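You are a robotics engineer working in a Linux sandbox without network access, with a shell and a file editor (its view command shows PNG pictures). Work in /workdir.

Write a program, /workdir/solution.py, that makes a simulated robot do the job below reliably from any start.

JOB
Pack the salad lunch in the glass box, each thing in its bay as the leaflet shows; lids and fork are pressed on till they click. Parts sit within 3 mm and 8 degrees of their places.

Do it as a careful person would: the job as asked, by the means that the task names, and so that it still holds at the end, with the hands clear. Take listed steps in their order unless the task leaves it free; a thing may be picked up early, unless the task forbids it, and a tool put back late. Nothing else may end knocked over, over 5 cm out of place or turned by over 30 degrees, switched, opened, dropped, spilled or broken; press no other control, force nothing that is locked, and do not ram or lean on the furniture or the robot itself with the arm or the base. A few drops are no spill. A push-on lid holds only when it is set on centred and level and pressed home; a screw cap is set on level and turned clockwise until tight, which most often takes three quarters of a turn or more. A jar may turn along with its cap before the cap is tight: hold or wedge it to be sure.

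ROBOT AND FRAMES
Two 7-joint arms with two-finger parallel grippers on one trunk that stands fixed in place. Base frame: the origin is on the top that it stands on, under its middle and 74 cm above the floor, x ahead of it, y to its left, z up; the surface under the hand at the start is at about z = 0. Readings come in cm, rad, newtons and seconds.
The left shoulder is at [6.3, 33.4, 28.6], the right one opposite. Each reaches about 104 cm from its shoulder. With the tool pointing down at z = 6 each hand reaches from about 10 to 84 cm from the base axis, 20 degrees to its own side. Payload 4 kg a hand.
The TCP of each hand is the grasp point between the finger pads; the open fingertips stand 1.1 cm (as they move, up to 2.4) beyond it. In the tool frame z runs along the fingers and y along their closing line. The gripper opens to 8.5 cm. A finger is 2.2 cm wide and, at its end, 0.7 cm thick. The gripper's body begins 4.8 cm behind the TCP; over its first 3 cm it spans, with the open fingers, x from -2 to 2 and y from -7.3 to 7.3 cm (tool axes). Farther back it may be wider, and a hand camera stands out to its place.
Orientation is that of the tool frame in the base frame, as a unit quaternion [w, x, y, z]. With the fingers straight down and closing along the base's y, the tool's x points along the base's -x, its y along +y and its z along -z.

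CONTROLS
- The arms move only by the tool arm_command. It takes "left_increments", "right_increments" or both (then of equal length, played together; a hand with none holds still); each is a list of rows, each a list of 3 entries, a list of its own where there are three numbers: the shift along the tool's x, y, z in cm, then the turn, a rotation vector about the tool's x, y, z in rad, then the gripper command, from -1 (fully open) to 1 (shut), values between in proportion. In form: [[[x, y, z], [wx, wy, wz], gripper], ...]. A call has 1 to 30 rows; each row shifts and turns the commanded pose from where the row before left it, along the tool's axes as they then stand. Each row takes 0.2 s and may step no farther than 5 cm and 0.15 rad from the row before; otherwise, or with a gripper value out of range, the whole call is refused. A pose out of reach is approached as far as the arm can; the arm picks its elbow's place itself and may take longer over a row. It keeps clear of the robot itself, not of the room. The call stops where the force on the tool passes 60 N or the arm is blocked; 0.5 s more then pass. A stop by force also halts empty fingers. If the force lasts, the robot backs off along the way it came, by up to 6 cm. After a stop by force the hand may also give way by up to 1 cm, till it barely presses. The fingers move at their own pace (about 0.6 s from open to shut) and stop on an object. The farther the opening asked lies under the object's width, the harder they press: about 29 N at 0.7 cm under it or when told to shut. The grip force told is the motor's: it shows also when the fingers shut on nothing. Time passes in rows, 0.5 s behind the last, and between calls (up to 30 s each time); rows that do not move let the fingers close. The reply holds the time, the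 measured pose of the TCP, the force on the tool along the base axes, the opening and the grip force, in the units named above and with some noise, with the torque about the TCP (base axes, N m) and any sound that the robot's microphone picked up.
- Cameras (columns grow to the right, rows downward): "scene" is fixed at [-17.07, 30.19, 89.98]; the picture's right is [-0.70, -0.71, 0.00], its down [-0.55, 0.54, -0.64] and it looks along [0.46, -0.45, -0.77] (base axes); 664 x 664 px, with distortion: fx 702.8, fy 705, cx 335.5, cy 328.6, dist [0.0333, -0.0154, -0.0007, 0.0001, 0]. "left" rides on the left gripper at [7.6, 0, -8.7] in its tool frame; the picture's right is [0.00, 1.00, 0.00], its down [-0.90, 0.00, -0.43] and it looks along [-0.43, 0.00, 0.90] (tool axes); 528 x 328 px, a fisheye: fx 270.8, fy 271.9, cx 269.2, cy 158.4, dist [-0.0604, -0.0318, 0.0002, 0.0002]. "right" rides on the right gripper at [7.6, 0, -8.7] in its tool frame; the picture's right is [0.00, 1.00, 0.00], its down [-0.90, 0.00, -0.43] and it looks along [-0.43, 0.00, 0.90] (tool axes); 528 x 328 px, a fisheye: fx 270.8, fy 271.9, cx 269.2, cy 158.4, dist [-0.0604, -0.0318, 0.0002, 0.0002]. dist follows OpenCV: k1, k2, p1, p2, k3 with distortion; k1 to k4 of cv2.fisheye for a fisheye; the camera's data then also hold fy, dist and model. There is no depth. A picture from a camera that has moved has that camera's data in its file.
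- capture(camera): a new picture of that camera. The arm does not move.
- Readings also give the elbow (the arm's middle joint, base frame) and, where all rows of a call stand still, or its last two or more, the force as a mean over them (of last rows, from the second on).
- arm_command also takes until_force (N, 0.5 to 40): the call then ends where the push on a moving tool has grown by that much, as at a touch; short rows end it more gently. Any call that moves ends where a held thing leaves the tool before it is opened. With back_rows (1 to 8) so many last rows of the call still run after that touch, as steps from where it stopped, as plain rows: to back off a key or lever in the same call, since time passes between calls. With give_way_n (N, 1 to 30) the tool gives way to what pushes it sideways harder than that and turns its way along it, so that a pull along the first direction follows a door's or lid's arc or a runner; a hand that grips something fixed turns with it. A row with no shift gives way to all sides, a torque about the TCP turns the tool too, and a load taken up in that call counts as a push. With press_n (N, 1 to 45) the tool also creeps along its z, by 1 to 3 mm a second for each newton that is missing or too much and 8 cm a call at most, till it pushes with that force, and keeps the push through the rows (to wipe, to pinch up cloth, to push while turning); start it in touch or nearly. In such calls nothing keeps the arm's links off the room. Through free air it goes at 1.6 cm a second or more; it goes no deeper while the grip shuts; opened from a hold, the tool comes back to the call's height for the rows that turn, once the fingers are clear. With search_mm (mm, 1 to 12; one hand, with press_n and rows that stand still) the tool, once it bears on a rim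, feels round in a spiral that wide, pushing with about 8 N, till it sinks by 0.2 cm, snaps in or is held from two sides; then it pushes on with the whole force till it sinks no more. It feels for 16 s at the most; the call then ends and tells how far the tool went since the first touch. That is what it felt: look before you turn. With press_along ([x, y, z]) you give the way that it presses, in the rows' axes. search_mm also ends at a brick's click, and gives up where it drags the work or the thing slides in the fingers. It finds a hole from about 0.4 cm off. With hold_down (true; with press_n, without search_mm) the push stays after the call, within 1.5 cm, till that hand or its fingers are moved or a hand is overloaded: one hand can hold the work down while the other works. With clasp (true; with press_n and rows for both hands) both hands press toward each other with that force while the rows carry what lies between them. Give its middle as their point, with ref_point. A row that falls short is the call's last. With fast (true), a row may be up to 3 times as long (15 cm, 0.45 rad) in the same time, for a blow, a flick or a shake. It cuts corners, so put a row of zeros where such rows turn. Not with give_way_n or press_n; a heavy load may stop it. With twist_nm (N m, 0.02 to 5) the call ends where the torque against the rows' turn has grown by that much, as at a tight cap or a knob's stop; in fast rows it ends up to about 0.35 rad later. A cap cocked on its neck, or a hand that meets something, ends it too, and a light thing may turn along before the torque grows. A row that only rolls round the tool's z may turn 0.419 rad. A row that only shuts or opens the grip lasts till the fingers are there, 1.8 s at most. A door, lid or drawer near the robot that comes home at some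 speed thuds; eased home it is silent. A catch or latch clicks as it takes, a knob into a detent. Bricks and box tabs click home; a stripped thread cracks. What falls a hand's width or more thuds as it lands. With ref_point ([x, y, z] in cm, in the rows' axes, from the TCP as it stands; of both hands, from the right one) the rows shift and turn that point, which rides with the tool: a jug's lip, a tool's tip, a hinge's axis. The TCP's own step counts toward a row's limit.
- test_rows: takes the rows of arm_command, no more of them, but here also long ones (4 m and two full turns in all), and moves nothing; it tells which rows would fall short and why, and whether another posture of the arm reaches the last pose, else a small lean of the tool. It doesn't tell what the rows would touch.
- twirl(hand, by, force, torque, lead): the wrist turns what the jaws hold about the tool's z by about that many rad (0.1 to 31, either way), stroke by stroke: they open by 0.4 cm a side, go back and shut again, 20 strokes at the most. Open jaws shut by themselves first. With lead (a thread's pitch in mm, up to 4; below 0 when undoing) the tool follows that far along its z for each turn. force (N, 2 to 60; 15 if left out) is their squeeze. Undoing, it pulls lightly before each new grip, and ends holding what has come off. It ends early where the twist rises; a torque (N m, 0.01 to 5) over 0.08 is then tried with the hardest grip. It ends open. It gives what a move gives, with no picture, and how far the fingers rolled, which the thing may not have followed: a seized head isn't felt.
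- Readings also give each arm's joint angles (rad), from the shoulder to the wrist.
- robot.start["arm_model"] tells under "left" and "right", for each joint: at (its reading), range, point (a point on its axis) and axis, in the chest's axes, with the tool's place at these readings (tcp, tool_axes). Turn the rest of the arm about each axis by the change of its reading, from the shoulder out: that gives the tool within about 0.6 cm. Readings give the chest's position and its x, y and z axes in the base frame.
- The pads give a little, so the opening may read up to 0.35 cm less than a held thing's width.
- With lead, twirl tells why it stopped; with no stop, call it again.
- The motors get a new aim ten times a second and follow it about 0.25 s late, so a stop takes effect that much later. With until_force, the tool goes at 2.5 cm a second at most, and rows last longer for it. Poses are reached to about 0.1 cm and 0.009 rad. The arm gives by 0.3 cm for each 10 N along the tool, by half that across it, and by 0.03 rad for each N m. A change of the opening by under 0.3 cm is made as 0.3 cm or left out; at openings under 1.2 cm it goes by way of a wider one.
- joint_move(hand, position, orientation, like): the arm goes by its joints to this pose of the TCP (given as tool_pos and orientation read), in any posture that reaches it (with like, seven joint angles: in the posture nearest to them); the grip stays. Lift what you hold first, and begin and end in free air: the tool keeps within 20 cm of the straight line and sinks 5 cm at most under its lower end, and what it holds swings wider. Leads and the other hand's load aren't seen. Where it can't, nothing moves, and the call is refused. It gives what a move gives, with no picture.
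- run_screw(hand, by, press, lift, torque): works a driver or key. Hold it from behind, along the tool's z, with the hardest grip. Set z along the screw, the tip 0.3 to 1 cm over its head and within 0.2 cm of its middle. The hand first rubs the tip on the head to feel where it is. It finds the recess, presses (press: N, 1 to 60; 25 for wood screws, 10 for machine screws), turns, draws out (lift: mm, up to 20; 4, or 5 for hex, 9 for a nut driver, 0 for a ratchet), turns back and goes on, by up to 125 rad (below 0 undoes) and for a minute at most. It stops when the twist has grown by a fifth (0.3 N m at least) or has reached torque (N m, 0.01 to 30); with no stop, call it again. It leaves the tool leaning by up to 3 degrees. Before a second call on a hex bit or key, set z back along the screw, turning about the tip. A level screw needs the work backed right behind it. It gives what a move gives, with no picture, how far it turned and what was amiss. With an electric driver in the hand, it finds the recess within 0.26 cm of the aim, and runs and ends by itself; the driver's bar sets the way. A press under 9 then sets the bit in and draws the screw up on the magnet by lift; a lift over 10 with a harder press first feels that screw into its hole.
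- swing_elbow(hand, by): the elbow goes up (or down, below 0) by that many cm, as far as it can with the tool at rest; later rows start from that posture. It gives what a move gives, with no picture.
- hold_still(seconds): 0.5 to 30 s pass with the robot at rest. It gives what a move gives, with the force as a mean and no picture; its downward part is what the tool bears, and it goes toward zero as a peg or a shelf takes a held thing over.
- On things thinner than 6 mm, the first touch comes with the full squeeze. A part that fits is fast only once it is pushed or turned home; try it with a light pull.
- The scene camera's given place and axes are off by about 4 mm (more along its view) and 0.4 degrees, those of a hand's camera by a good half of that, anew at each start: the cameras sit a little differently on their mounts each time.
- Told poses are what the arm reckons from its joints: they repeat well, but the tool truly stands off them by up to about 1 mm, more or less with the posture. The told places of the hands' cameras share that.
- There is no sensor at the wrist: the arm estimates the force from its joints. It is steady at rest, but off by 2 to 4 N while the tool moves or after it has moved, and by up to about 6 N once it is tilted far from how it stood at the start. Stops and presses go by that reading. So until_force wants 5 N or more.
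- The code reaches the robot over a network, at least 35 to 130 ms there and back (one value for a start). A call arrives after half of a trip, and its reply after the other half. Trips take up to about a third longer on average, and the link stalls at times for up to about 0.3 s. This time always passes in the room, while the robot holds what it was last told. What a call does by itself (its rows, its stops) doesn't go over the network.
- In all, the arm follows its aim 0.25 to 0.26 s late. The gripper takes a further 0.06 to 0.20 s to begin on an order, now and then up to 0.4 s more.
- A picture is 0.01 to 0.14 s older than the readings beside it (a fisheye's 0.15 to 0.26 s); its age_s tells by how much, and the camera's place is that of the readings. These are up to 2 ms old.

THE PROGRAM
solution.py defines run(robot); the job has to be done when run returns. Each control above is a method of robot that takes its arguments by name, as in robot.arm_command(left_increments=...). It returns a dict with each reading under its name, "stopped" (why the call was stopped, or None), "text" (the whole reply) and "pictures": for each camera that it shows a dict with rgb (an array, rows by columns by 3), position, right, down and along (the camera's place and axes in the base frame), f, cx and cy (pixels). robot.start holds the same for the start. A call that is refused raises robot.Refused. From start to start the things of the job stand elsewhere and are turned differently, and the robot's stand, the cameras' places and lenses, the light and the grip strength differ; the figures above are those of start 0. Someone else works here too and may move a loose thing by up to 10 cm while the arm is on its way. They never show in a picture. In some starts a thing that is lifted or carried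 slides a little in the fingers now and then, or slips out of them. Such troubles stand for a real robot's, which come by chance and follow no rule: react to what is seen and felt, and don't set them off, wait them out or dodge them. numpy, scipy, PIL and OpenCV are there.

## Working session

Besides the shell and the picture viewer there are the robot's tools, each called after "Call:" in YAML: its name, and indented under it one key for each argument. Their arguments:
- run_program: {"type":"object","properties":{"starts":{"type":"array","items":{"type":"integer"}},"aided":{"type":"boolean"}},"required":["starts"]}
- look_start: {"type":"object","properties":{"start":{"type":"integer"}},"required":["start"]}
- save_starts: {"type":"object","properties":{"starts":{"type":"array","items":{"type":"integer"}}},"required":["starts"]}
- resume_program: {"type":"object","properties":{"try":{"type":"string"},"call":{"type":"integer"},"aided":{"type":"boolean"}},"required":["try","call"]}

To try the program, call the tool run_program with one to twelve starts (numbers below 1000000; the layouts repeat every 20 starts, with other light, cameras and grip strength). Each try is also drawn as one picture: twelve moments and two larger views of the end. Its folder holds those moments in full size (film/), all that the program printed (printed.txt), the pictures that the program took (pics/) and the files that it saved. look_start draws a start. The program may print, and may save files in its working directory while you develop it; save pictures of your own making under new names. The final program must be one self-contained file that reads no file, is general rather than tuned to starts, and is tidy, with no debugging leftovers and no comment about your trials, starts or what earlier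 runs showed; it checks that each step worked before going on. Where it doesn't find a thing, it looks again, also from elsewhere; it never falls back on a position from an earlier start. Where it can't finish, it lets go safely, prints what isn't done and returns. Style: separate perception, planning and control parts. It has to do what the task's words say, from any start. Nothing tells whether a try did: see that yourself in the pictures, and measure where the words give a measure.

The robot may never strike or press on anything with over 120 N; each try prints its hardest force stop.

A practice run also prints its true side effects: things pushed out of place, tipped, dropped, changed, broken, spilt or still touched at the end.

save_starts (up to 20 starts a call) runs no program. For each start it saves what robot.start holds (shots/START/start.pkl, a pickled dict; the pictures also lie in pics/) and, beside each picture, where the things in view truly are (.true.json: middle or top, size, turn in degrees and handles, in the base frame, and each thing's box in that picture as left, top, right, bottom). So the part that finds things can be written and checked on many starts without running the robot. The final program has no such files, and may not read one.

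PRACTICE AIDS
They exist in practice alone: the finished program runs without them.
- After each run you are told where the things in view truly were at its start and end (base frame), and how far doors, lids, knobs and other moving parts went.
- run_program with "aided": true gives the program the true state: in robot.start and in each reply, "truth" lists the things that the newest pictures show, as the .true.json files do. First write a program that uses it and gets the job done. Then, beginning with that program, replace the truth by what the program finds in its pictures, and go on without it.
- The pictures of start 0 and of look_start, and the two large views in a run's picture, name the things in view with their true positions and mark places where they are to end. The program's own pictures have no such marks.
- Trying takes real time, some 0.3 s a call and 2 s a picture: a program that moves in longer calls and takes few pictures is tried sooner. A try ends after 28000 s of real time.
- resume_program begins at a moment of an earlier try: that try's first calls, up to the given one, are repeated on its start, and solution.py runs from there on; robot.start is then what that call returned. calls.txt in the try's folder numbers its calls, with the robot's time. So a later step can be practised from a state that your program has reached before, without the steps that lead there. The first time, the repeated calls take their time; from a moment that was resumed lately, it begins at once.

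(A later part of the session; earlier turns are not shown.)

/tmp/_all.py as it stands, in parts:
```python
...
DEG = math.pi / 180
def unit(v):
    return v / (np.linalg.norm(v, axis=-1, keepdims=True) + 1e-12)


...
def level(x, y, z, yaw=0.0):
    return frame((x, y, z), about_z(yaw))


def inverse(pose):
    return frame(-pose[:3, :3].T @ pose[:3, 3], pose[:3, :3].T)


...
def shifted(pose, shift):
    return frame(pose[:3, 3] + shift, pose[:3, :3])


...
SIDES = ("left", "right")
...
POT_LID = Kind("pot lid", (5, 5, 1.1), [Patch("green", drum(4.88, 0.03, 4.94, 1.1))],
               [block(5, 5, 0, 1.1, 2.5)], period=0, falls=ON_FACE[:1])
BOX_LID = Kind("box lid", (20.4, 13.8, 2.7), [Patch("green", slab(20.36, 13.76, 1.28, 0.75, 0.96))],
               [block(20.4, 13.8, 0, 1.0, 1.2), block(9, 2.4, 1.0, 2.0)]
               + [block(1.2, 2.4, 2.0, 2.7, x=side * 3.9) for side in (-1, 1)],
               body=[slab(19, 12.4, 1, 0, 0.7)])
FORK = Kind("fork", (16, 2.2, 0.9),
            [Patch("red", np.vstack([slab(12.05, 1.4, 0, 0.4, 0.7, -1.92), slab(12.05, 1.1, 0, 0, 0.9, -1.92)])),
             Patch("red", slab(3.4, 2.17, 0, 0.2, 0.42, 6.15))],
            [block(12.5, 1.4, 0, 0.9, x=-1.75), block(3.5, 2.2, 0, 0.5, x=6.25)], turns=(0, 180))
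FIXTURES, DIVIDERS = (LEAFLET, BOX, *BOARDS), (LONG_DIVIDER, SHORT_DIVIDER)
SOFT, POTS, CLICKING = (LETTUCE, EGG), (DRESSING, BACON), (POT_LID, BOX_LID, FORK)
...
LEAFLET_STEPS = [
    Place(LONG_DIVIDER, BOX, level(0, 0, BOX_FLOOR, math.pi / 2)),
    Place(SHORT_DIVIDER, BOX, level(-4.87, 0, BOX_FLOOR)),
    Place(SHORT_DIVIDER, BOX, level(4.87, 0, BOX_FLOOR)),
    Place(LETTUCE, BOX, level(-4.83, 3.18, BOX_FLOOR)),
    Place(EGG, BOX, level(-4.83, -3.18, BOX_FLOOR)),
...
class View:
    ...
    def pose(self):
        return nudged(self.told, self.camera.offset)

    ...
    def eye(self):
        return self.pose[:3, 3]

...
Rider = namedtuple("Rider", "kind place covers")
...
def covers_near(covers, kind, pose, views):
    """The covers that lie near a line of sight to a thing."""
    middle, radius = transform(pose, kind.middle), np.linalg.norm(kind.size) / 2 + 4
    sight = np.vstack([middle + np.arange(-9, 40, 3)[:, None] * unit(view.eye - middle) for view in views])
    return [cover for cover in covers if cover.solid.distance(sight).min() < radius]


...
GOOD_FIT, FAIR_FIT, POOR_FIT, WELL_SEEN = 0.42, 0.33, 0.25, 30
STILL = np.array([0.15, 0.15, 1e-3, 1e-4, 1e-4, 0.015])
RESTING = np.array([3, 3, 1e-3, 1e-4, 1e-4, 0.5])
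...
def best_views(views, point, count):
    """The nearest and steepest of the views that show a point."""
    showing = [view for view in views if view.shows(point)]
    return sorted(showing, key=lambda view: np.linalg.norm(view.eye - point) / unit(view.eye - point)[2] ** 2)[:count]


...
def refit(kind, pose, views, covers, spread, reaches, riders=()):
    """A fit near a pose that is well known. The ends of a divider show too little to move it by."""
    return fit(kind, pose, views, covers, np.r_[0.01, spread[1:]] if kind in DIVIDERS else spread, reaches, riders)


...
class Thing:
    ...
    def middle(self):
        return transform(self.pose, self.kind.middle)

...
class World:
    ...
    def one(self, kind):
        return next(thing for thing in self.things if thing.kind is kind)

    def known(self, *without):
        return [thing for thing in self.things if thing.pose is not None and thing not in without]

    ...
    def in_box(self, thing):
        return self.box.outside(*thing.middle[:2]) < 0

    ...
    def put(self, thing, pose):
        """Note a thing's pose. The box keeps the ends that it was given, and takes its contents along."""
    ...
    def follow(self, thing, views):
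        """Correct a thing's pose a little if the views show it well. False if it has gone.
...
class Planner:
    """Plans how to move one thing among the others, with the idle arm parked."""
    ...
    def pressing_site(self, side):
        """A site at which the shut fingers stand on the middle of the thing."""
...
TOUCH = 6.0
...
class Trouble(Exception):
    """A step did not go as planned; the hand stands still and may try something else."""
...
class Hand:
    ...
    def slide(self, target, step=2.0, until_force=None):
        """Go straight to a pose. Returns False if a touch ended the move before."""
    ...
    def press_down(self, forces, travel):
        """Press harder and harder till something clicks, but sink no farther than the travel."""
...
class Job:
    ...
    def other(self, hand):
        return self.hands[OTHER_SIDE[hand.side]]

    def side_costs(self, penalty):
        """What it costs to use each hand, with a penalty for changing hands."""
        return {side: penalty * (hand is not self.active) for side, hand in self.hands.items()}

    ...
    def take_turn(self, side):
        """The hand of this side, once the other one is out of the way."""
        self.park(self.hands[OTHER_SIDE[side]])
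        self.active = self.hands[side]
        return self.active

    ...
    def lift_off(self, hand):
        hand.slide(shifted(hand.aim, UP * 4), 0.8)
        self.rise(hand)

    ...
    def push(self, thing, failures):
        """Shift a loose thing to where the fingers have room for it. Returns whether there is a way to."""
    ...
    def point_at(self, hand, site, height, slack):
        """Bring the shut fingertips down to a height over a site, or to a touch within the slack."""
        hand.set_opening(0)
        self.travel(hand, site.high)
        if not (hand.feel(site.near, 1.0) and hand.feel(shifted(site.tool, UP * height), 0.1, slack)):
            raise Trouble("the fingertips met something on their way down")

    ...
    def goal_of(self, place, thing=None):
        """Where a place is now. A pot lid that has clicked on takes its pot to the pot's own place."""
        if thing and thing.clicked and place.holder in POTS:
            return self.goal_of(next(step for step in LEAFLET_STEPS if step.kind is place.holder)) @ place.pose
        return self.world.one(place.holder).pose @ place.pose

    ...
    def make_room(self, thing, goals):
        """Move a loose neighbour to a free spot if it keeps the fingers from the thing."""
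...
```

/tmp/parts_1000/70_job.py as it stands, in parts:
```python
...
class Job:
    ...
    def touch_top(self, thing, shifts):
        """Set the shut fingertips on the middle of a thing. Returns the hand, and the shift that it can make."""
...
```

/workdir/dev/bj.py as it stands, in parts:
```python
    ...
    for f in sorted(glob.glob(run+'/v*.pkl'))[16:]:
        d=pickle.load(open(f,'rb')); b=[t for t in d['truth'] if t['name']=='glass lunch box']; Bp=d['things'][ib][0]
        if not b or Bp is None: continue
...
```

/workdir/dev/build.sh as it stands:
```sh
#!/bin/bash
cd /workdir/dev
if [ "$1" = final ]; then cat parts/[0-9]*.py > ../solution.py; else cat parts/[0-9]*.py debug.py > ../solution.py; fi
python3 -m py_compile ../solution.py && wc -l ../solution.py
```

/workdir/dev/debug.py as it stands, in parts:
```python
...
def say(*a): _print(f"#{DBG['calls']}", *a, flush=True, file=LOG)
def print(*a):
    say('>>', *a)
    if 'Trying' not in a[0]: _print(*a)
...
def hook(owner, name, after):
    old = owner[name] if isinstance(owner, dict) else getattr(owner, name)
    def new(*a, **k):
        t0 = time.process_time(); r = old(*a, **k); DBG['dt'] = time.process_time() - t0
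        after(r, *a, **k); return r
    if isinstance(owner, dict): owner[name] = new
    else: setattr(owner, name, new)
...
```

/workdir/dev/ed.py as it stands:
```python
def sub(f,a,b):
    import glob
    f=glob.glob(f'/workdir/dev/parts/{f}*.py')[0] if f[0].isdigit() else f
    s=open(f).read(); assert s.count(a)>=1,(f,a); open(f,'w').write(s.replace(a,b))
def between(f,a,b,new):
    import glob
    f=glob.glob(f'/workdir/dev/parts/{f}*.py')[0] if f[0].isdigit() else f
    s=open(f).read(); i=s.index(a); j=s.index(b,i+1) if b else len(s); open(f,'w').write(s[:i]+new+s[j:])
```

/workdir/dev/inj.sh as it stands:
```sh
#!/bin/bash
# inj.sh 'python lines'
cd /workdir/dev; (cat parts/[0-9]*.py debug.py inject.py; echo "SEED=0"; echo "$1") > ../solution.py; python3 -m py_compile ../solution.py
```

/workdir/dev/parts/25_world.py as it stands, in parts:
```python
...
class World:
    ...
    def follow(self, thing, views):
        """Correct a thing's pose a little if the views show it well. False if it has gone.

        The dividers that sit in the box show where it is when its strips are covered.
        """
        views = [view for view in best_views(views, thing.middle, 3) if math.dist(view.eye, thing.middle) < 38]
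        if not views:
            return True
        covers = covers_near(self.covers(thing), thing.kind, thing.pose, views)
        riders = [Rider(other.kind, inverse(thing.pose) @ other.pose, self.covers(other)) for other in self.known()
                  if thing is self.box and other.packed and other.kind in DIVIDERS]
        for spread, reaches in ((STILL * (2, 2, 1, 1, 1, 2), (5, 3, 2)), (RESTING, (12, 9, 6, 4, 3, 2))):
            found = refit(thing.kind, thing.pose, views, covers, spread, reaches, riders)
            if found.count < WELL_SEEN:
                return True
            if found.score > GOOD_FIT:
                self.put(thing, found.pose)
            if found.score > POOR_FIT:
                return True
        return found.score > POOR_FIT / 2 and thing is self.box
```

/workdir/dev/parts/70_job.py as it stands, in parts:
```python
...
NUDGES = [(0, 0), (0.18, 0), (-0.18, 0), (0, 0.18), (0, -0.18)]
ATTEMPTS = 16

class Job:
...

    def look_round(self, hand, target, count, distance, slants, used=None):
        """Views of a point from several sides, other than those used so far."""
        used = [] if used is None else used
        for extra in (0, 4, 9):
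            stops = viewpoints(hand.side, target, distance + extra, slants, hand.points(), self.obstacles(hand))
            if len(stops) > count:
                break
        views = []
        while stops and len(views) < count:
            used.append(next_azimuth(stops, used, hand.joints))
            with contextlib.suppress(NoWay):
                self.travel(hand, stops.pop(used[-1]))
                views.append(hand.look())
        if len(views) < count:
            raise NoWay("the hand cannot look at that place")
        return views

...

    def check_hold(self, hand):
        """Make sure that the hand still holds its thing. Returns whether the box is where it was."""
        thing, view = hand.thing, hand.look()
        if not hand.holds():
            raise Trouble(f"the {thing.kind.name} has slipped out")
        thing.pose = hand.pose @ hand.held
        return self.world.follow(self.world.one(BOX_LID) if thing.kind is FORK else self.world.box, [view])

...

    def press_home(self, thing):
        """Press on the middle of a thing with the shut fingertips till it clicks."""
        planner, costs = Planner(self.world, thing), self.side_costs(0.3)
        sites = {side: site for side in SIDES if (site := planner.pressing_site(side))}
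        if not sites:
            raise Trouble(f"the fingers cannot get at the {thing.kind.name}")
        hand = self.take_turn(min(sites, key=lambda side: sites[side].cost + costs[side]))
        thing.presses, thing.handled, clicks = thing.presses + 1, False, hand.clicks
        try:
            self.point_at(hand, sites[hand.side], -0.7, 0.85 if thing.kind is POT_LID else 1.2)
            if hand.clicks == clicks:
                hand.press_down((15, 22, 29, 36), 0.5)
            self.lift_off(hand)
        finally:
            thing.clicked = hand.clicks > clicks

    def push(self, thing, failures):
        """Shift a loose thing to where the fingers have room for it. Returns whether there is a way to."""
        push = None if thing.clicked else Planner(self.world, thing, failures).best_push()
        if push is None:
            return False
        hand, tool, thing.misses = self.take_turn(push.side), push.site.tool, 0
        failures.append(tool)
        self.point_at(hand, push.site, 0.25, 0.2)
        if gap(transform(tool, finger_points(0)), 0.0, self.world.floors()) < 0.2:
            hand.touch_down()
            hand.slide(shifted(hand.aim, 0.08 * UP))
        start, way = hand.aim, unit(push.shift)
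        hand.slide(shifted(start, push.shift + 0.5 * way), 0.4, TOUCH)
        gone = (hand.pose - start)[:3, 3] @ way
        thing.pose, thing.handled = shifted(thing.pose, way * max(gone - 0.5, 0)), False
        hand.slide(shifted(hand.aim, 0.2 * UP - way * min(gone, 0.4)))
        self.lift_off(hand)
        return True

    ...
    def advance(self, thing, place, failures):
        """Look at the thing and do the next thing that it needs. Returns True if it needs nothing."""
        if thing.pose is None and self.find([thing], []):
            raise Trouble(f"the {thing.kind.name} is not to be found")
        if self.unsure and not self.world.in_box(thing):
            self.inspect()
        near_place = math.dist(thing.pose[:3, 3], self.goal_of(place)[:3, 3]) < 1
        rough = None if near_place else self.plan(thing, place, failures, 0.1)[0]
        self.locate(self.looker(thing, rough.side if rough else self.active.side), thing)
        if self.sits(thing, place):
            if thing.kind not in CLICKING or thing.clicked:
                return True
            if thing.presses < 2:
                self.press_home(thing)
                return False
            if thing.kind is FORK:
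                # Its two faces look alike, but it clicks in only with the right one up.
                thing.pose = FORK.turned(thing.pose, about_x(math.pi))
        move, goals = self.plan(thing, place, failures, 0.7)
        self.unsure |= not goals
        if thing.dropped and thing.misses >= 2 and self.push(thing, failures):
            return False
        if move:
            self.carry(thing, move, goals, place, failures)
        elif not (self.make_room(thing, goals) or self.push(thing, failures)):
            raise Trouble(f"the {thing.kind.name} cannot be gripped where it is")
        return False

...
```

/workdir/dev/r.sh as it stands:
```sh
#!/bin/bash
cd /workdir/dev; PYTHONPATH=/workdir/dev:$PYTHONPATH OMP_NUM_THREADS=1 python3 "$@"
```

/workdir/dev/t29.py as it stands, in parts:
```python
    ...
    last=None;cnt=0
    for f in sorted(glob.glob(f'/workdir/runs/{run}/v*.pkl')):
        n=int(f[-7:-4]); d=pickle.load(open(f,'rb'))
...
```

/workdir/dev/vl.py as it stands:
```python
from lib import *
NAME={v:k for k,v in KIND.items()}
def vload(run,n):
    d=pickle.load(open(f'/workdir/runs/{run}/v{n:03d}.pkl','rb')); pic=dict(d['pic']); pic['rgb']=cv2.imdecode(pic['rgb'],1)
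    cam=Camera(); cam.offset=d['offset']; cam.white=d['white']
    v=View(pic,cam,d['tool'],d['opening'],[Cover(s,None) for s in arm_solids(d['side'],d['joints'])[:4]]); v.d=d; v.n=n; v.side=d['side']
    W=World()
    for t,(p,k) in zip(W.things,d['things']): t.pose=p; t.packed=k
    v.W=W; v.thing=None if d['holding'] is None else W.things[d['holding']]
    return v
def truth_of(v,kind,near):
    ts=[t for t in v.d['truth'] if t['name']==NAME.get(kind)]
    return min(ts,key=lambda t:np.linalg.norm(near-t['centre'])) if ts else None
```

View /tmp/o.png

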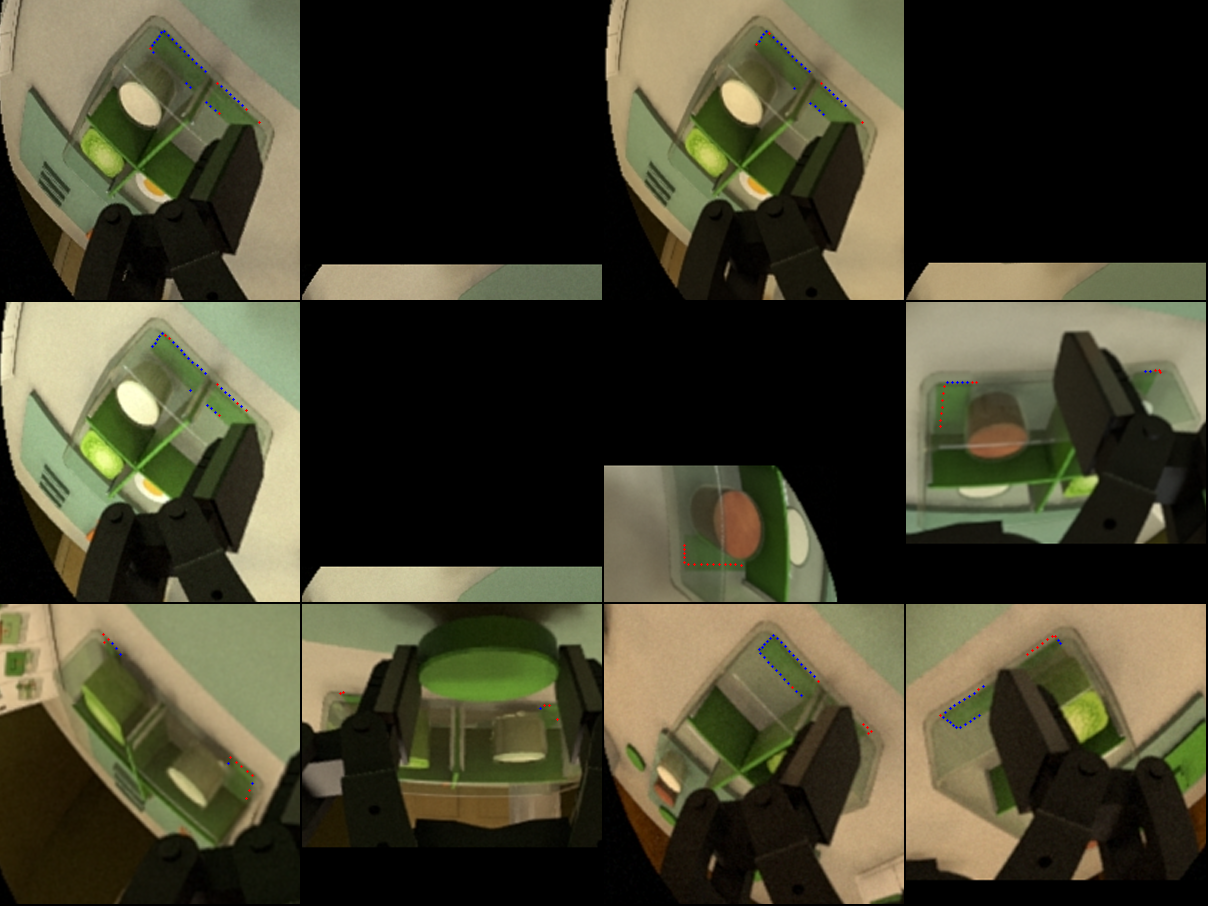

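```bash
cd /workdir/dev; cat > /tmp/e.py <<'EOF'
from ed import *
between('25','''        The dividers that sit in the box show where''',None,'''        The dividers that sit in the box show where it is when its strips are covered. All places
        depend on the box, so it is only corrected by views from above.
        """
        least = 0.68 if thing is self.box else 0.0
        views = [view for view in best_views(views, thing.middle, 3)
                 if math.dist(view.eye, thing.middle) < 38 and unit(view.eye - thing.middle)[2] > least]
        if not views:
            return True
        covers = covers_near(self.covers(thing), thing.kind, thing.pose, views)
        riders = [Rider(other.kind, inverse(thing.pose) @ other.pose, self.covers(other)) for other in self.known()
                  if thing is self.box and other.packed and other.kind in DIVIDERS]
        found = refit(thing.kind, thing.pose, views, covers, STILL * (2, 2, 1, 1, 1, 2), (5, 3, 2), riders)
        if found.count >= WELL_SEEN and found.score < GOOD_FIT:
            farther = refit(thing.kind, thing.pose, views, covers, RESTING, (12, 9, 6, 4, 3, 2), riders)
            found = farther if farther.score > found.score + 0.1 else found
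        if found.count >= WELL_SEEN and found.score > GOOD_FIT:
            self.put(thing, found.pose)
        return found.count < WELL_SEEN or found.score > (POOR_FIT / 2 if thing is self.box else POOR_FIT)
''')
between('70','''    def press_home(self, thing):''','''    def push(self''','''    def touch_top(self, thing, depth, slack):
        """Set the shut fingertips of a hand on the middle of a thing. Returns that hand."""
        planner, costs = Planner(self.world, thing), self.side_costs(0.3)
        sites = {side: site for side in SIDES if (site := planner.pressing_site(side))}
        if not sites:
            raise Trouble(f"the fingers cannot get at the {thing.kind.name}")
        hand, thing.handled = self.take_turn(min(sites, key=lambda side: sites[side].cost + costs[side])), False
        self.point_at(hand, sites[hand.side], -depth, slack)
        return hand

    def clicks(self):
        return sum(hand.clicks for hand in self.hands.values())

    def press_home(self, thing):
        """Press on the middle of a thing till it clicks."""
        thing.presses, clicks = thing.presses + 1, self.clicks()
        try:
            hand = self.touch_top(thing, 0.7, 0.85 if thing.kind is POT_LID else 1.2)
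            if self.clicks() == clicks:
                hand.press_down((15, 22, 29, 36), 0.5)
            self.lift_off(hand)
        finally:
            thing.clicked = self.clicks() > clicks

    def drag(self, thing):
        """Draw a thing that is wedged in the box toward the middle of its bay. Returns whether it was tried."""
        if not self.world.in_box(thing) or thing.kind in (BOX_LID, FORK):
            return False
        bays = [self.goal_of(place)[:3, 3] for place in LEAFLET_STEPS if place.kind in SOFT + POTS]
        way = min(((bay - thing.middle) * (1, 1, 0) for bay in bays), key=np.linalg.norm)
        hand, clicks, self.unsure = self.touch_top(thing, 1.4, 2.2), self.clicks(), True
        hand.slide(shifted(hand.aim, unit(way) * min(np.linalg.norm(way), 2.5)), 0.25, 2 * TOUCH)
        self.lift_off(hand)
        thing.clicked |= thing.kind is POT_LID and self.clicks() > clicks
        return True

''')
sub('70','''        elif not (self.make_room(thing, goals) or self.push(thing, failures)):''','''        elif not (self.make_room(thing, goals) or self.push(thing, failures) or self.drag(thing)):''')
sub('70','ATTEMPTS = 16','ATTEMPTS = 20')
EOF
python3 - < /tmp/e.py; cat > bj3.py <<'EOF'
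from vl import *
import re
rng=np.random.default_rng(0); R={}
for run in sorted(glob.glob('/workdir/runs/036_*'))[int(sys.argv[1])::2]:
    run=run.split('/')[-1]; n=len(glob.glob(f'/workdir/runs/{run}/v*.pkl')); k=17; prev=None
    for k in range(17,min(n,110)+1):
        v=vload(run,k); c=v.d['caller']; b=[t for t in v.d['truth'] if t['name']=='glass lunch box']
        if c[-1]=='check_hold' and v.thing.kind is not FORK: vs=[v]; v.thing.pose=v.tool@v.d['held']; tag='hold'
        elif c[-2:]==['locate','look_round'] and prev is not None: vs=[prev,v]; tag='in' if math.dist(v.eye[:2],v.W.box.middle[:2])+math.dist(prev.eye[:2],v.W.box.middle[:2])<30 else 'out'; v=None
        else: prev=v if c[-2:]==['locate','look_round'] else None; continue
        prev=None; W=vs[-1].W
        if not b or W.one(BOX_LID).packed or W.in_box(W.one(BOX_LID)) and tag!='hold': continue
        T=level(*b[0]['centre'][:2],0,b[0]['yaw']*DEG); T=T if T[:3,0]@W.box.pose[:3,0]>0 else T@level(0,0,0,math.pi); P=W.box.pose.copy()
        for d in (0,.45):
            a=rng.uniform(0,6.28); W.put(W.box,shifted(P,d*np.array([math.cos(a),math.sin(a),0])))
            ok=W.follow(W.box,vs); e=np.linalg.norm(W.box.pose[:2,3]-T[:2,3]); R.setdefault((tag,d),[]).append((e,ok))
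            if (d==0 and e>.25) or e>.7 or not ok: print(run,k,tag,d,round(e,2),ok)
for k,r in sorted(R.items()):
    r=np.array(r); print(k,len(r),'rms',np.sqrt((r[:,0]**2).mean()).round(2),'>0.25',(r[:,0]>.25).sum())
EOF
(./r.sh bj3.py 0 > /tmp/a0 &  ./r.sh bj3.py 1 > /tmp/a1; wait); cat /tmp/a0 /tmp/a1
```

```text
('hold', 0) 65 rms 0.09 >0.25 0
('hold', 0.45) 65 rms 0.35 >0.25 38
('in', 0) 78 rms 0.09 >0.25 0
('in', 0.45) 78 rms 0.11 >0.25 2
('out', 0) 74 rms 0.09 >0.25 0
('out', 0.45) 74 rms 0.44 >0.25 69
036_start69 75 out 0 0.29 True
('hold', 0) 70 rms 0.08 >0.25 0
('hold', 0.45) 70 rms 0.3 >0.25 29
('in', 0) 78 rms 0.08 >0.25 0
('in', 0.45) 78 rms 0.09 >0.25 1
('out', 0) 72 rms 0.09 >0.25 1
('out', 0.45) 72 rms 0.44 >0.25 63
```

```bash
cd /workdir/dev; cat >> debug.py <<'EOF'
hook(Job, 'drag', lambda r, j, t: say('DRAG', t.kind.name, r))
EOF
./build.sh
```

```text
2374 ../solution.py
```

Call:
run_program:
  starts: [70]
  aided: true

```text
start 70: the program ran to its end; ended at 1038 s after 500 calls; force stops 0; side effects: none; picture: runs/038_start70/film.png
truly, at the start (base frame, cm): glass lunch box middle [32.4, 0.4, 3.2], turned 7.0 degrees; long divider middle [33.8, 38.5, 3.6], turned 0.0 degrees; short divider middle [33.9, 33.2, 3.6], turned 0.0 degrees; short divider middle [33.9, 27.9, 3.6], turned 0.0 degrees; lettuce chunk middle [40.2, 22.7, 3.1], turned -113.0 degrees; boiled egg half middle [26.4, 17.4, 2.3], turned 73.0 degrees; dressing pot middle [23.1, -16.0, 2.9], turned -90.0 degrees; bacon pot middle [43.0, -14.0, 2.9], turned 134.0 degrees; pot lid middle [15.3, -25.3, 0.6], turned -171.0 degrees; pot lid middle [23.1, -39.6, 1.8], turned -90.0 degrees; lunch box lid middle [38.2, -37.7, 2.6], turned -84.0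 degrees; travel fork middle [23.0, 24.7, 1.7], turned 177.0 degrees; lunch leaflet middle [59.2, 4.0, 13.3], turned -93.0 degrees; prep board middle [31.9, -28.0, 0.6], turned -90.0 degrees; prep board middle [31.9, 28.0, 1.1], turned -90.0 degrees
truly, at the end (base frame, cm): glass lunch box middle [32.4, 0.4, 3.2], turned 7.0 degrees; long divider middle [32.4, 0.4, 3.1], turned -83.0 degrees; short divider middle [27.6, -0.2, 3.1], turned -173.0 degrees; boiled egg half middle [36.7, 4.2, 1.8], turned -173.0 degrees; bacon pot middle [27.2, 3.0, 2.4], turned -20.0 degrees; pot lid middle [27.2, 3.0, 3.9], turned -105.0 degrees; lunch box lid middle [32.4, 0.4, 7.1], turned 7.0 degrees; travel fork middle [32.4, 0.4, 8.2], turned -173.0 degrees
The lunch is packed.
```

```bash
cd /workdir/runs; sed -n '/^#41[0-9]/,$p' 038_start70/log.txt | grep -vE "follow|let go|measure (lettuce|egg|dress|bacon).* True" | cut -c1-140 | head -50
```

```text
#411   ! arm_command heard: snap
#411   press None [27.18  2.93  6.73]
#420 measure pot lid True [73, 74] (0.64, 75) [27.13  3.01  3.85] err [-0.07  0.01 -0.05] y0 t0/0
#429 measure box lid True [75, 76] (0.89, 191) [ 38.12 -37.66   2.55] err [-0.08  0.04 -0.05] y0 t0/0
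#429 plan box lid right  w2.4 final cost 0.0+0.1+0.0 lean 0/0 open 4.4/3.1 0.0s
#437   grip True 2.4 31.8 last look 77 (0.79, 50) err [-0.09  0.03 -0.05] y0 t0/0
#446     touch [-0.   -0.07  0.66] z 9.41
#448   ! arm_command heard: snap
#448   press None [32.34  0.39  9.3 ]
#458 measure box lid True [79, 80] (0.87, 200) [32.3   0.43  7.1 ] err [-0.1   0.03  0.  ] y-0 t0/0
#467 measure fork True [81, 82] (0.71, 220) [22.97 24.75  1.65] err [-0.03  0.05 -0.05] y0 t0/0
#467 plan fork right  w1.4 final cost 0.6+0.1+0.4 lean 0/0 open 3.4/2.1 0.5s
#477   grip True 1.4 31.8 last look 83 (0.71, 136) err [-0.07 -0.   -0.05] y0 t0/0
#486     touch [0.01 0.02 0.72] z 10.77
#489   ! arm_command heard: snap
#489   press None [33.17  0.51 10.63]
#498 measure fork True [85, 86] (0.72, 173) [32.33  0.43  8.2 ] err [-0.07  0.03  0.  ] y-0 t0/0
#498 >> The lunch is packed.
#500 pictures 86 cpu 58
```

```bash
cd /workdir/dev; ./inj.sh 'DROP=lambda k: 0; OVER=lambda k: 1 if k is POT_LID else .5 if k in SOFT+POTS else 0; del LEAFLET_STEPS[9:]; SEED=0'
```

```text
(no output)
```

Call:
run_program:
  starts: [18,1,4,7,10,13,16,19]
  aided: true

```text
start 18: the program ran to its end; ended at 3212 s after 1485 calls; force stops 0; side effects: none; picture: runs/039_start18/film.png
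truly, at the start (base frame, cm): glass lunch box middle [25.3, 4.9, 3.2], turned -142.0 degrees; long divider middle [33.9, 43.5, 3.6], turned 0.0 degrees; short divider middle [33.9, 38.2, 3.6], turned 0.0 degrees; short divider middle [33.9, 32.9, 3.6], turned 0.0 degrees; lettuce chunk middle [45.1, 28.8, 2.7], turned -154.0 degrees; boiled egg half middle [29.4, 27.9, 2.3], turned -170.0 degrees; dressing pot middle [23.1, -11.0, 2.9], turned -90.0 degrees; bacon pot middle [24.4, -17.6, 2.9], turned 72.0 degrees; pot lid middle [18.4, -27.3, 1.4], turned 74.0 degrees; pot lid middle [23.1, -34.6, 1.8], turned -90.0 degrees; lunch box lid middle [42.0, -28.8, 2.6], turned 42.0 degrees; travel fork middle [22.5, 40.7, 1.7], turned -92.0 degrees; lunch leaflet middle [60.5, 12.2, 13.3], turned -90.0 degrees; prep board middle [31.9, -23.0, 0.6], turned -90.0 degrees; prep board middle [31.9, 33.0, 1.1], turned -90.0 degrees
truly, at the end (base frame, cm): glass lunch box middle [25.2, 4.9, 3.2], turned -142.0 degrees; long divider middle [25.2, 4.9, 3.1], turned -52.0 degrees; short divider middle [21.4, 1.9, 3.1], turned -142.0 degrees; short divider middle [29.1, 7.9, 3.1], turned 38.0 degrees; lettuce chunk middle [31.0, 5.4, 2.6], turned -143.0 degrees; boiled egg half middle [27.1, 10.3, 1.8], turned -142.0 degrees; dressing pot middle [21.9, -0.1, 2.8], turned 38.0 degrees; bacon pot middle [24.4, -17.6, 2.9], turned 72.0 degrees; pot lid middle [18.4, -27.3, 1.4], turned 74.0 degrees; pot lid middle [23.1, -34.6, 1.8], turned -90.0 degrees; lunch box lid middle [42.0, -28.8, 2.6], turned 42.0 degrees; travel fork middle [22.3, 41.1, 1.7], turned -93.0 degrees; prep board middle [31.5, 33.2, 1.1], turned -91.0 degrees
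Giving up, since the dressing pot is not to be found. Not packed: dressing pot, bacon pot, pot lid, pot lid.

start 1: the program ran to its end; ended at 2369 s after 1058 calls; force stops 0; side effects: none; picture: runs/039_start1/film.png
truly, at the start (base frame, cm): glass lunch box middle [28.2, -1.8, 3.2], turned -170.0 degrees; long divider middle [37.0, 38.9, 3.6], turned -8.0 degrees; short divider middle [36.2, 33.7, 3.6], turned -8.0 degrees; short divider middle [35.5, 28.4, 3.6], turned -8.0 degrees; lettuce chunk middle [44.8, 16.7, 2.8], turned -15.0 degrees; boiled egg half middle [23.1, 18.2, 2.3], turned -51.0 degrees; dressing pot middle [23.1, -16.0, 2.9], turned -90.0 degrees; bacon pot middle [23.1, -23.5, 2.9], turned -90.0 degrees; pot lid middle [13.6, -25.0, 0.6], turned 154.0 degrees; pot lid middle [24.2, -31.2, 1.8], turned 83.0 degrees; lunch box lid middle [40.8, -33.8, 2.6], turned 27.0 degrees; travel fork middle [25.9, 34.7, 1.7], turned -96.0 degrees; lunch leaflet middle [60.5, 2.5, 13.3], turned -89.0 degrees; prep board middle [31.9, -28.0, 0.6], turned -90.0 degrees; prep board middle [33.5, 28.8, 1.1], turned -98.0 degrees
truly, at the end (base frame, cm): glass lunch box middle [28.2, -1.8, 3.2], turned -170.0 degrees; long divider middle [28.2, -1.8, 3.1], turned -80.0 degrees; short divider middle [23.4, -2.6, 3.1], turned 10.0 degrees; short divider middle [33.0, -1.0, 3.1], turned 10.0 degrees; lettuce chunk middle [31.3, 1.3, 3.2], turned -173.0 degrees; boiled egg half middle [23.1, 18.2, 2.3], turned -51.0 degrees; dressing pot middle [23.1, -16.0, 2.9], turned -90.0 degrees; bacon pot middle [23.1, -23.5, 2.9], turned -90.0 degrees; pot lid middle [13.6, -25.0, 0.6], turned 154.0 degrees; pot lid middle [24.2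, -31.2, 1.8], turned 83.0 degrees; lunch box lid middle [40.8, -33.8, 2.6], turned 27.0 degrees; travel fork middle [25.9, 34.7, 1.7], turned -96.0 degrees
Giving up, since the lettuce cannot be gripped where it is. Not packed: lettuce, egg, dressing pot, bacon pot, pot lid, pot lid.

start 4: the program ran to its end; ended at 3166 s after 1496 calls; force stops 0; side effects: none; picture: runs/039_start4/film.png
truly, at the start (base frame, cm): glass lunch box middle [23.2, 6.8, 3.2], turned -166.0 degrees; long divider middle [33.5, 44.1, 3.6], turned 9.0 degrees; short divider middle [34.3, 38.9, 3.6], turned 9.0 degrees; short divider middle [35.2, 33.7, 3.6], turned 9.0 degrees; lettuce chunk middle [43.7, 19.0, 2.6], turned -140.0 degrees; boiled egg half middle [38.8, 27.4, 2.3], turned 24.0 degrees; dressing pot middle [37.8, -4.0, 2.1], turned 25.0 degrees; bacon pot middle [25.2, -6.0, 2.3], turned -163.0 degrees; pot lid middle [8.6, -21.4, 0.6], turned -29.0 degrees; pot lid middle [23.1, -34.6, 1.8], turned -90.0 degrees; lunch box lid middle [38.7, -29.6, 2.6], turned 77.0 degrees; travel fork middle [24.1, 36.8, 1.7], turned -78.0 degrees; prep board middle [31.9, -23.0, 0.6], turned -90.0 degrees; lunch leaflet middle [59.6, 7.0, 13.3], turned -87.0 degrees; prep board middle [33.2, 33.5, 1.1], turned -81.0 degrees
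truly, at the end (base frame, cm): glass lunch box middle [23.2, 6.8, 3.2], turned -165.0 degrees; long divider middle [23.2, 6.7, 3.1], turned -75.0 degrees; short divider middle [18.5, 5.5, 3.1], turned 15.0 degrees; short divider middle [27.9, 7.9, 3.1], turned 15.0 degrees; lettuce chunk middle [28.6, 5.0, 2.6], turned -166.0 degrees; boiled egg half middle [27.1, 11.0, 1.8], turned -165.0 degrees; dressing pot middle [19.3, 2.5, 2.4], turned -83.0 degrees; bacon pot middle [17.7, 8.7, 2.4], turned 141.0 degrees; pot lid middle [19.3, 2.5, 3.9], turned -170.0 degrees; pot lid middle [17.7, 8.7, 3.9], turned 109.0 degrees; lunch box lid middle [38.7, -29.6, 2.6], turned 77.0 degrees; travel fork middle [24.1, 36.8, 1.7], turned -78.0 degrees; prep board middle [33.2, 33.4, 1.1], turned -81.0 degrees
Giving up, since it slipped out. Not packed: pot lid.

start 7: the program ran to its end; ended at 1502 s after 727 calls; force stops 0; side effects: none; picture: runs/039_start7/film.png
truly, at the start (base frame, cm): glass lunch box middle [29.1, -9.4, 3.2], turned 9.0 degrees; long divider middle [33.9, 28.5, 3.6], turned 0.0 degrees; short divider middle [33.9, 23.2, 3.6], turned 0.0 degrees; short divider middle [33.9, 17.9, 3.6], turned 0.0 degrees; lettuce chunk middle [37.5, 6.2, 3.1], turned -108.0 degrees; boiled egg half middle [26.0, 2.7, 1.8], turned 125.0 degrees; dressing pot middle [41.8, -26.3, 2.9], turned -178.0 degrees; bacon pot middle [25.8, -32.8, 2.9], turned 69.0 degrees; pot lid middle [16.6, -40.1, 0.6], turned -47.0 degrees; pot lid middle [23.1, -49.6, 1.8], turned -90.0 degrees; lunch box lid middle [39.2, -48.1, 2.6], turned 151.0 degrees; travel fork middle [23.1, 32.6, 1.7], turned 74.0 degrees; lunch leaflet middle [58.5, -5.4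, 13.3], turned -86.0 degrees; prep board middle [31.9, -38.0, 0.6], turned -90.0 degrees
truly, at the end (base frame, cm): glass lunch box middle [29.1, -9.4, 3.2], turned 9.0 degrees; long divider middle [29.1, -9.4, 3.1], turned -81.0 degrees; short divider middle [24.3, -10.2, 3.1], turned -170.0 degrees; short divider middle [33.9, -8.6, 3.1], turned 9.0 degrees; lettuce chunk middle [34.4, -11.7, 2.6], turned -171.0 degrees; boiled egg half middle [33.3, -5.6, 1.8], turned -170.0 degrees; dressing pot middle [24.8, -13.2, 2.4], turned -73.0 degrees; bacon pot middle [23.8, -7.0, 2.4], turned -151.0 degrees; pot lid middle [24.8, -13.2, 3.9], turned 76.0 degrees; pot lid middle [23.8, -7.0, 3.9], turned -18.0 degrees; lunch box lid middle [39.2, -48.1, 2.6], turned 151.0 degrees; travel fork middle [23.1, 32.5, 1.7], turned 74.0 degrees; prep board middle [31.9, -38.0, 0.6], turned -90.0 degrees
The lunch is packed.

start 10: the program ran to its end; ended at 3022 s after 988 calls; force stops 0; side effects: none; picture: runs/039_start10/film.png
truly, at the start (base frame, cm): glass lunch box middle [32.4, 0.4, 3.2], turned 7.0 degrees; long divider middle [33.9, 38.5, 3.6], turned 0.0 degrees; short divider middle [33.9, 33.2, 3.6], turned 0.0 degrees; short divider middle [33.9, 27.9, 3.6], turned 0.0 degrees; lettuce chunk middle [40.2, 22.7, 3.1], turned -113.0 degrees; boiled egg half middle [26.4, 17.4, 2.3], turned 73.0 degrees; dressing pot middle [23.1, -16.0, 2.9], turned -90.0 degrees; bacon pot middle [43.0, -14.0, 2.9], turned 134.0 degrees; pot lid middle [15.3, -25.3, 0.6], turned -171.0 degrees; pot lid middle [23.1, -39.6, 1.8], turned -90.0 degrees; lunch box lid middle [38.2, -37.7, 2.6], turned -84.0 degrees; travel fork middle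 [23.0, 24.7, 1.7], turned 177.0 degrees; lunch leaflet middle [59.2, 4.0, 13.3], turned -93.0 degrees; prep board middle [31.9, -28.0, 0.6], turned -90.0 degrees; prep board middle [31.9, 28.0, 1.1], turned -90.0 degrees
truly, at the end (base frame, cm): glass lunch box middle [32.4, 0.4, 3.2], turned 7.0 degrees; long divider middle [32.4, 0.4, 3.1], turned -83.0 degrees; short divider middle [27.6, -0.1, 3.1], turned -173.0 degrees; short divider middle [37.2, 1.0, 3.1], turned 7.0 degrees; lettuce chunk middle [37.6, -2.2, 2.6], turned -174.0 degrees; boiled egg half middle [28.3, -2.2, 2.6], turned -133.0 degrees; dressing pot middle [23.1, -16.0, 2.9], turned -90.0 degrees; bacon pot middle [43.0, -14.0, 2.9], turned 134.0 degrees; pot lid middle [15.3, -25.3, 0.6], turned -171.0 degrees; pot lid middle [23.1, -39.6, 1.8], turned -90.0 degrees; lunch box lid middle [38.2, -37.7, 2.6], turned -84.0 degrees; travel fork middle [23.0, 24.7, 1.7], turned 177.0 degrees
Giving up, since the egg cannot be gripped where it is. Not packed: egg, dressing pot, bacon pot, pot lid, pot lid.

start 13: the program ran to its end; ended at 1421 s after 665 calls; force stops 0; side effects: none; picture: runs/039_start13/film.png
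truly, at the start (base frame, cm): glass lunch box middle [26.0, -4.4, 3.2], turned 0.0 degrees; long divider middle [28.2, 40.7, 3.6], turned 11.0 degrees; short divider middle [29.2, 35.5, 3.6], turned 11.0 degrees; short divider middle [30.2, 30.3, 3.6], turned 11.0 degrees; lettuce chunk middle [38.6, 20.7, 3.1], turned -51.0 degrees; boiled egg half middle [27.2, 25.4, 2.3], turned 15.0 degrees; dressing pot middle [19.7, -17.8, 2.9], turned -76.0 degrees; bacon pot middle [17.9, -24.5, 2.9], turned -89.0 degrees; pot lid middle [18.0, -32.4, 1.8], turned -89.0 degrees; pot lid middle [18.1, -40.6, 1.8], turned -89.0 degrees; lunch box lid middle [31.5, -28.8, 2.6], turned -89.0 degrees; travel fork middle [19.0, 33.1, 1.7], turned -77.0 degrees; lunch leaflet middle [54.2, 2.4, 13.3], turned -89.0 degrees; prep board middle [26.7, -28.9, 0.6], turned -89.0 degrees
truly, at the end (base frame, cm): glass lunch box middle [26.0, -4.4, 3.2], turned 0.0 degrees; long divider middle [26.0, -4.4, 3.1], turned -90.0 degrees; short divider middle [30.9, -4.4, 3.1], turned -1.0 degrees; short divider middle [21.1, -4.4, 3.1], turned -1.0 degrees; lettuce chunk middle [21.2, -1.1, 2.6], turned -1.0 degrees; boiled egg half middle [21.2, -7.6, 1.8], turned 0.0 degrees; dressing pot middle [30.9, -1.3, 2.4], turned -10.0 degrees; bacon pot middle [30.9, -7.4, 2.4], turned 89.0 degrees; pot lid middle [30.9, -1.3, 3.9], turned -178.0 degrees; pot lid middle [30.9, -7.4, 3.9], turned -127.0 degrees; lunch box lid middle [31.5, -28.8, 2.6], turned -89.0 degrees; travel fork middle [19.0, 33.1, 1.7], turned -77.0 degrees
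The lunch is packed.

start 16: the program ran to its end; ended at 1694 s after 509 calls; force stops 0; side effects: none; picture: runs/039_start16/film.png
truly, at the start (base frame, cm): glass lunch box middle [23.9, 3.2, 3.2], turned 9.0 degrees; long divider middle [29.9, 43.0, 3.6], turned -8.0 degrees; short divider middle [29.1, 37.8, 3.6], turned -8.0 degrees; short divider middle [28.3, 32.5, 3.6], turned -8.0 degrees; lettuce chunk middle [28.5, 20.6, 3.1], turned 113.0 degrees; boiled egg half middle [18.5, 20.8, 2.3], turned -122.0 degrees; dressing pot middle [26.5, -9.9, 2.9], turned -134.0 degrees; bacon pot middle [34.8, -14.3, 2.9], turned -9.0 degrees; pot lid middle [8.2, -23.6, 0.6], turned -149.0 degrees; pot lid middle [18.1, -34.6, 1.8], turned -90.0 degrees; lunch box lid middle [32.1, -33.1, 2.6], turned -100.0 degrees; travel fork middle [18.7, 38.9, 1.7], turned -96.0 degrees; lunch leaflet middle [53.2, 12.2, 13.3], turned -92.0 degrees; prep board middle [26.9, -23.0, 0.6], turned -90.0 degrees; prep board middle [26.3, 32.9, 1.1], turned -98.0 degrees
truly, at the end (base frame, cm): glass lunch box middle [23.9, 3.2, 3.2], turned 9.0 degrees; long divider middle [23.9, 3.2, 3.1], turned -81.0 degrees; short divider middle [19.1, 2.3, 3.1], turned 9.0 degrees; short divider middle [28.6, 4.0, 3.1], turned 9.0 degrees; lettuce chunk middle [29.2, 0.8, 2.6], turned -171.0 degrees; boiled egg half middle [19.8, 6.4, 1.8], turned -172.0 degrees; dressing pot middle [26.5, -9.9, 2.9], turned -134.0 degrees; bacon pot middle [34.8, -14.3, 2.9], turned -9.0 degrees; pot lid middle [8.2, -23.6, 0.6], turned -149.0 degrees; pot lid middle [18.1, -34.6, 1.8], turned -90.0 degrees; lunch box lid middle [32.1, -33.1, 2.6], turned -100.0 degrees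; travel fork middle [18.7, 38.9, 1.7], turned -96.0 degrees; prep board middle [26.3, 32.9, 1.1], turned -98.0 degrees
Giving up, since it slipped out. Not packed: egg, dressing pot, bacon pot, pot lid, pot lid.

start 19: the program ran to its end; ended at 2037 s after 644 calls; force stops 0; side effects: none; picture: runs/039_start19/film.png
truly, at the start (base frame, cm): glass lunch box middle [26.8, 2.2, 3.2], turned 179.0 degrees; long divider middle [33.9, 43.5, 3.6], turned 0.0 degrees; short divider middle [33.9, 38.2, 3.6], turned 0.0 degrees; short divider middle [33.9, 32.9, 3.6], turned 0.0 degrees; lettuce chunk middle [37.8, 20.8, 3.1], turned 125.0 degrees; boiled egg half middle [29.0, 17.1, 1.3], turned 10.0 degrees; dressing pot middle [23.1, -11.0, 2.9], turned -90.0 degrees; bacon pot middle [24.7, -18.2, 2.9], turned -14.0 degrees; pot lid middle [20.7, -26.6, 1.8], turned -90.0 degrees; pot lid middle [23.1, -34.6, 1.8], turned -90.0 degrees; lunch box lid middle [42.8, -30.9, 2.5], turned -54.0 degrees; travel fork middle [23.3, 43.7, 1.7], turned -106.0 degrees; lunch leaflet middle [58.1, 16.8, 13.3], turned -88.0 degrees; prep board middle [31.9, -23.0, 0.6], turned -90.0 degrees; prep board middle [31.9, 33.0, 1.1], turned -90.0 degrees
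truly, at the end (base frame, cm): glass lunch box middle [26.8, 2.2, 3.2], turned 180.0 degrees; long divider middle [26.8, 2.2, 3.1], turned -91.0 degrees; short divider middle [31.7, 2.1, 3.1], turned 180.0 degrees; short divider middle [22.0, 2.2, 3.1], turned 0.0 degrees; lettuce chunk middle [22.0, 5.5, 2.6], turned -1.0 degrees; boiled egg half middle [31.6, 4.9, 1.8], turned 158.0 degrees; dressing pot middle [23.1, -11.0, 2.9], turned -90.0 degrees; bacon pot middle [24.7, -18.2, 2.9], turned -14.0 degrees; pot lid middle [20.7, -26.6, 1.8], turned -90.0 degrees; pot lid middle [23.1, -34.6, 1.8], turned -90.0 degrees; lunch box lid middle [42.8, -30.9, 2.5], turned -54.0 degrees; travel fork middle [23.3, 43.7, 1.7], turned -106.0 degrees; prep board middle [31.9, 33.0, 1.1], turned -90.0 degrees
Giving up, since it slipped out. Not packed: egg, dressing pot, bacon pot, pot lid, pot lid.
```

```bash
cd /workdir/runs; grep -c INJ 039_*/log.txt | tr '\n' ' '; f() { echo "== $1"; tac 039_start$1/log.txt | sed '/INJECTED/q' | tac | grep -vE "follow|let go|touch|>> Trying again, since the .* (cannot be gripped|is not to be found)" | cut -c1-128 | head -$2; }; f 1 16; f 10 16; f 16 14; f 19 14; f 18 22
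```

```text
039_start1/log.txt:1 039_start10/log.txt:2 039_start13/log.txt:2 039_start16/log.txt:1 039_start18/log.txt:1 039_start19/log.txt:1 039_start4/log.txt:5 039_start7/log.txt:3 == 1
#294 INJECTED drop of lettuce [27.52 -1.03 19.11]
#294 >> Trying again, since it slipped out.
#305 search lettuce True [65, 66, 67] [31.11  0.81  3.25] err [ 0.01 -0.19  0.05] y1 t90/90
#305 plan lettuce None 2.7s
#312 measure lettuce True [68, 69] (0.44, 110) [31.15  0.87  3.21] err [ 0.05 -0.13  0.01] y-0 t90/90
#318 measure lettuce False [68, 69, 70, 71] (0.34, 217) [31.15  0.87  3.21] err [ 0.05 -0.13  0.01] y-0 t90/90
#318 search lettuce True [71] [31.54  3.95  7.81] err [0.44 2.95 4.61] y8 t61/90
#318 >> Trying again, since the lettuce is not where it was.
#328 measure lettuce False [72, 73] (0.34, 113) [31.54  3.95  7.81] err [0.44 2.95 4.61] y8 t61/90
#328 measure lettuce False [73] (0.35, 56) [31.54  3.95  7.81] err [0.44 2.95 4.61] y8 t61/90
#328 search lettuce True [73] [30.75  0.88  3.84] err [-0.35 -0.12  0.64] y-177 t8/90
#328 >> Trying again, since the lettuce is not where it was.
#328 plan lettuce None 0.8s
#335 measure lettuce True [74, 75] (0.56, 81) [30.76  0.71  3.8 ] err [-0.34 -0.29  0.6 ] y0 t89/90
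#341 measure lettuce False [74, 75, 76, 77] (0.41, 176) [30.76  0.71  3.8 ] err [-0.34 -0.29  0.6 ] y0 t89/90
#341 search lettuce True [77] [22.   -1.31  3.84] err [-9.1  -2.31  0.64] y4 t67/90
== 10
#423 INJECTED drop of egg [30.31 -5.52 15.65]
#423 >> Trying again, since it slipped out.
#434 search egg False [82, 83, 84]  
#464 search egg False [90, 91, 92]  
#486 search egg True [96, 97, 98] [ 52.38 -15.61   1.97] err [ 22.78 -13.91  -0.63] y-19 t80/79
#493 measure lettuce True [99, 100] (0.58, 128) [37.67 -2.13  2.6 ] err [0.07 0.07 0.  ] y1 t0/0
#493 plan egg None 3.3s
#501 measure egg True [101, 102] (0.43, 22) [ 52.99 -15.98   1.96] err [ 23.39 -14.28  -0.64] y-18 t80/79
#507 measure egg False [101, 102, 103, 104] (0.38, 90) [ 52.99 -15.98   1.96] err [ 23.39 -14.28  -0.64] y-18 t80/79
#507 search egg False [104]  err [ 23.39 -14.28  -0.64] y-18 t80/79
#537 search egg True [110, 111, 112] [29.62 -1.59  2.75] err [0.02 0.11 0.15] y179 t80/79
#537 >> Trying again, since the egg is not where it was.
#537 plan egg None 3.1s
#544 measure egg True [113, 114] (0.53, 95) [29.51 -1.71  2.67] err [-0.09 -0.01  0.07] y179 t80/79
#550 measure egg True [113, 114, 115, 116] (0.57, 161) [29.53 -1.69  2.74] err [-0.07  0.01  0.14] y179 t80/79
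#550 plan egg None 3.0s
== 16
#226 INJECTED drop of egg [19.95  1.31 16.62]
#226 >> Trying again, since it slipped out.
#237 search egg True [44, 45, 46] [19.51  6.25  1.8 ] err [ 0.01 -0.05 -0.  ] y-0 t0/0
#237 plan egg None 0.8s
#244 measure egg True [47, 48] (0.88, 172) [19.49  6.26  1.8 ] err [-0.01 -0.04  0.  ] y-1 t0/0
#244 plan egg None 0.8s
#244 PUSH None 42.4s
#251 DRAG egg True
#251 plan egg None 0.7s
#258 measure egg True [49, 50] (0.88, 171) [19.38  6.18  1.8 ] err [-0.02 -0.02 -0.  ] y-1 t0/0
#258 plan egg None 0.8s
#258 PUSH None 46.0s
#265 DRAG egg True
#265 plan egg None 0.8s
== 19
#221 INJECTED drop of egg [27.83  1.08 18.58]
#221 >> Trying again, since it slipped out.
#232 search egg False [44, 45, 46]  
#262 search egg True [52, 53, 54] [31.61  4.65  1.96] err [0.01 0.05 0.16] y1 t180/180
#262 plan egg None 1.1s
#269 measure egg True [55, 56] (0.69, 167) [31.54  4.65  2.01] err [-0.06  0.05  0.21] y0 t180/180
#275 measure egg True [55, 56, 57, 58] (0.69, 255) [31.55  4.66  2.06] err [-0.05  0.06  0.26] y-180 t180/180
#275 plan egg None 1.1s
#275 PUSH None 27.3s
#282 DRAG egg True
#282 plan egg None 1.2s
#289 measure egg True [59, 60] (0.63, 157) [31.56  4.65  2.09] err [-0.04  0.05  0.29] y-0 t180/180
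#295 measure egg True [59, 60, 61, 62] (0.63, 284) [31.55  4.67  2.05] err [-0.05  0.07  0.25] y-179 t180/180
#295 plan egg None 1.1s
== 18
#260 INJECTED drop of dressing pot [24.06  8.49 17.1 ]
#260 >> Trying again, since it slipped out.
#271 search dressing pot True [52, 53, 54] [50.65 -1.17  4.03] err [28.75 -1.07  1.23] y0 t57/88
#278 measure lettuce True [55, 56] (0.54, 145) [30.95  5.39  2.6 ] err [-0.05 -0.01  0.  ] y-0 t0/0
#285 measure egg True [57, 58] (0.87, 172) [27.07 10.31  1.8 ] err [-0.03  0.01  0.  ] y0 t0/0
#285 plan dressing pot None 1.5s
#297 measure dressing pot False [59, 60] (0.11, 69) [50.65 -1.17  4.03] err [28.75 -1.07  1.23] y0 t57/88
#297 measure dressing pot False [60] (0.16, 50) [50.65 -1.17  4.03] err [28.75 -1.07  1.23] y0 t57/88
#297 search dressing pot False [60]  err [28.75 -1.07  1.23] y0 t57/88
#327 search dressing pot False [66, 67, 68]  err [28.75 -1.07  1.23] y0 t57/88
#349 search dressing pot False [72, 73, 74]  err [28.75 -1.07  1.23] y0 t57/88
#349 >> Trying again, since the dressing pot is not where it was.
#379 search dressing pot True [80, 81, 82] [58.34 -6.22  2.09] err [36.44 -6.12 -0.71] y-0 t86/88
#379 plan dressing pot None 4.6s
#390 measure dressing pot False [83, 84] (0.39, 14) [58.34 -6.22  2.09] err [36.44 -6.12 -0.71] y-0 t86/88
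#390 measure dressing pot True [84] (0.5, 21) [58.54 -7.84  2.6 ] err [36.64 -7.74 -0.2 ] y-0 t75/88
#398 measure dressing pot True [84, 85, 86] (0.45, 63) [58.95 -7.4   2.06] err [37.05 -7.3  -0.74] y0 t86/88
#398 plan dressing pot None 5.1s
#398 PUSH None 28.2s
#398 DRAG dressing pot False
#398 plan dressing pot None 4.5s
#406 measure dressing pot True [87, 88] (0.44, 28) [58.92 -7.16  2.09] err [37.02 -7.06 -0.71] y0 t86/88
```

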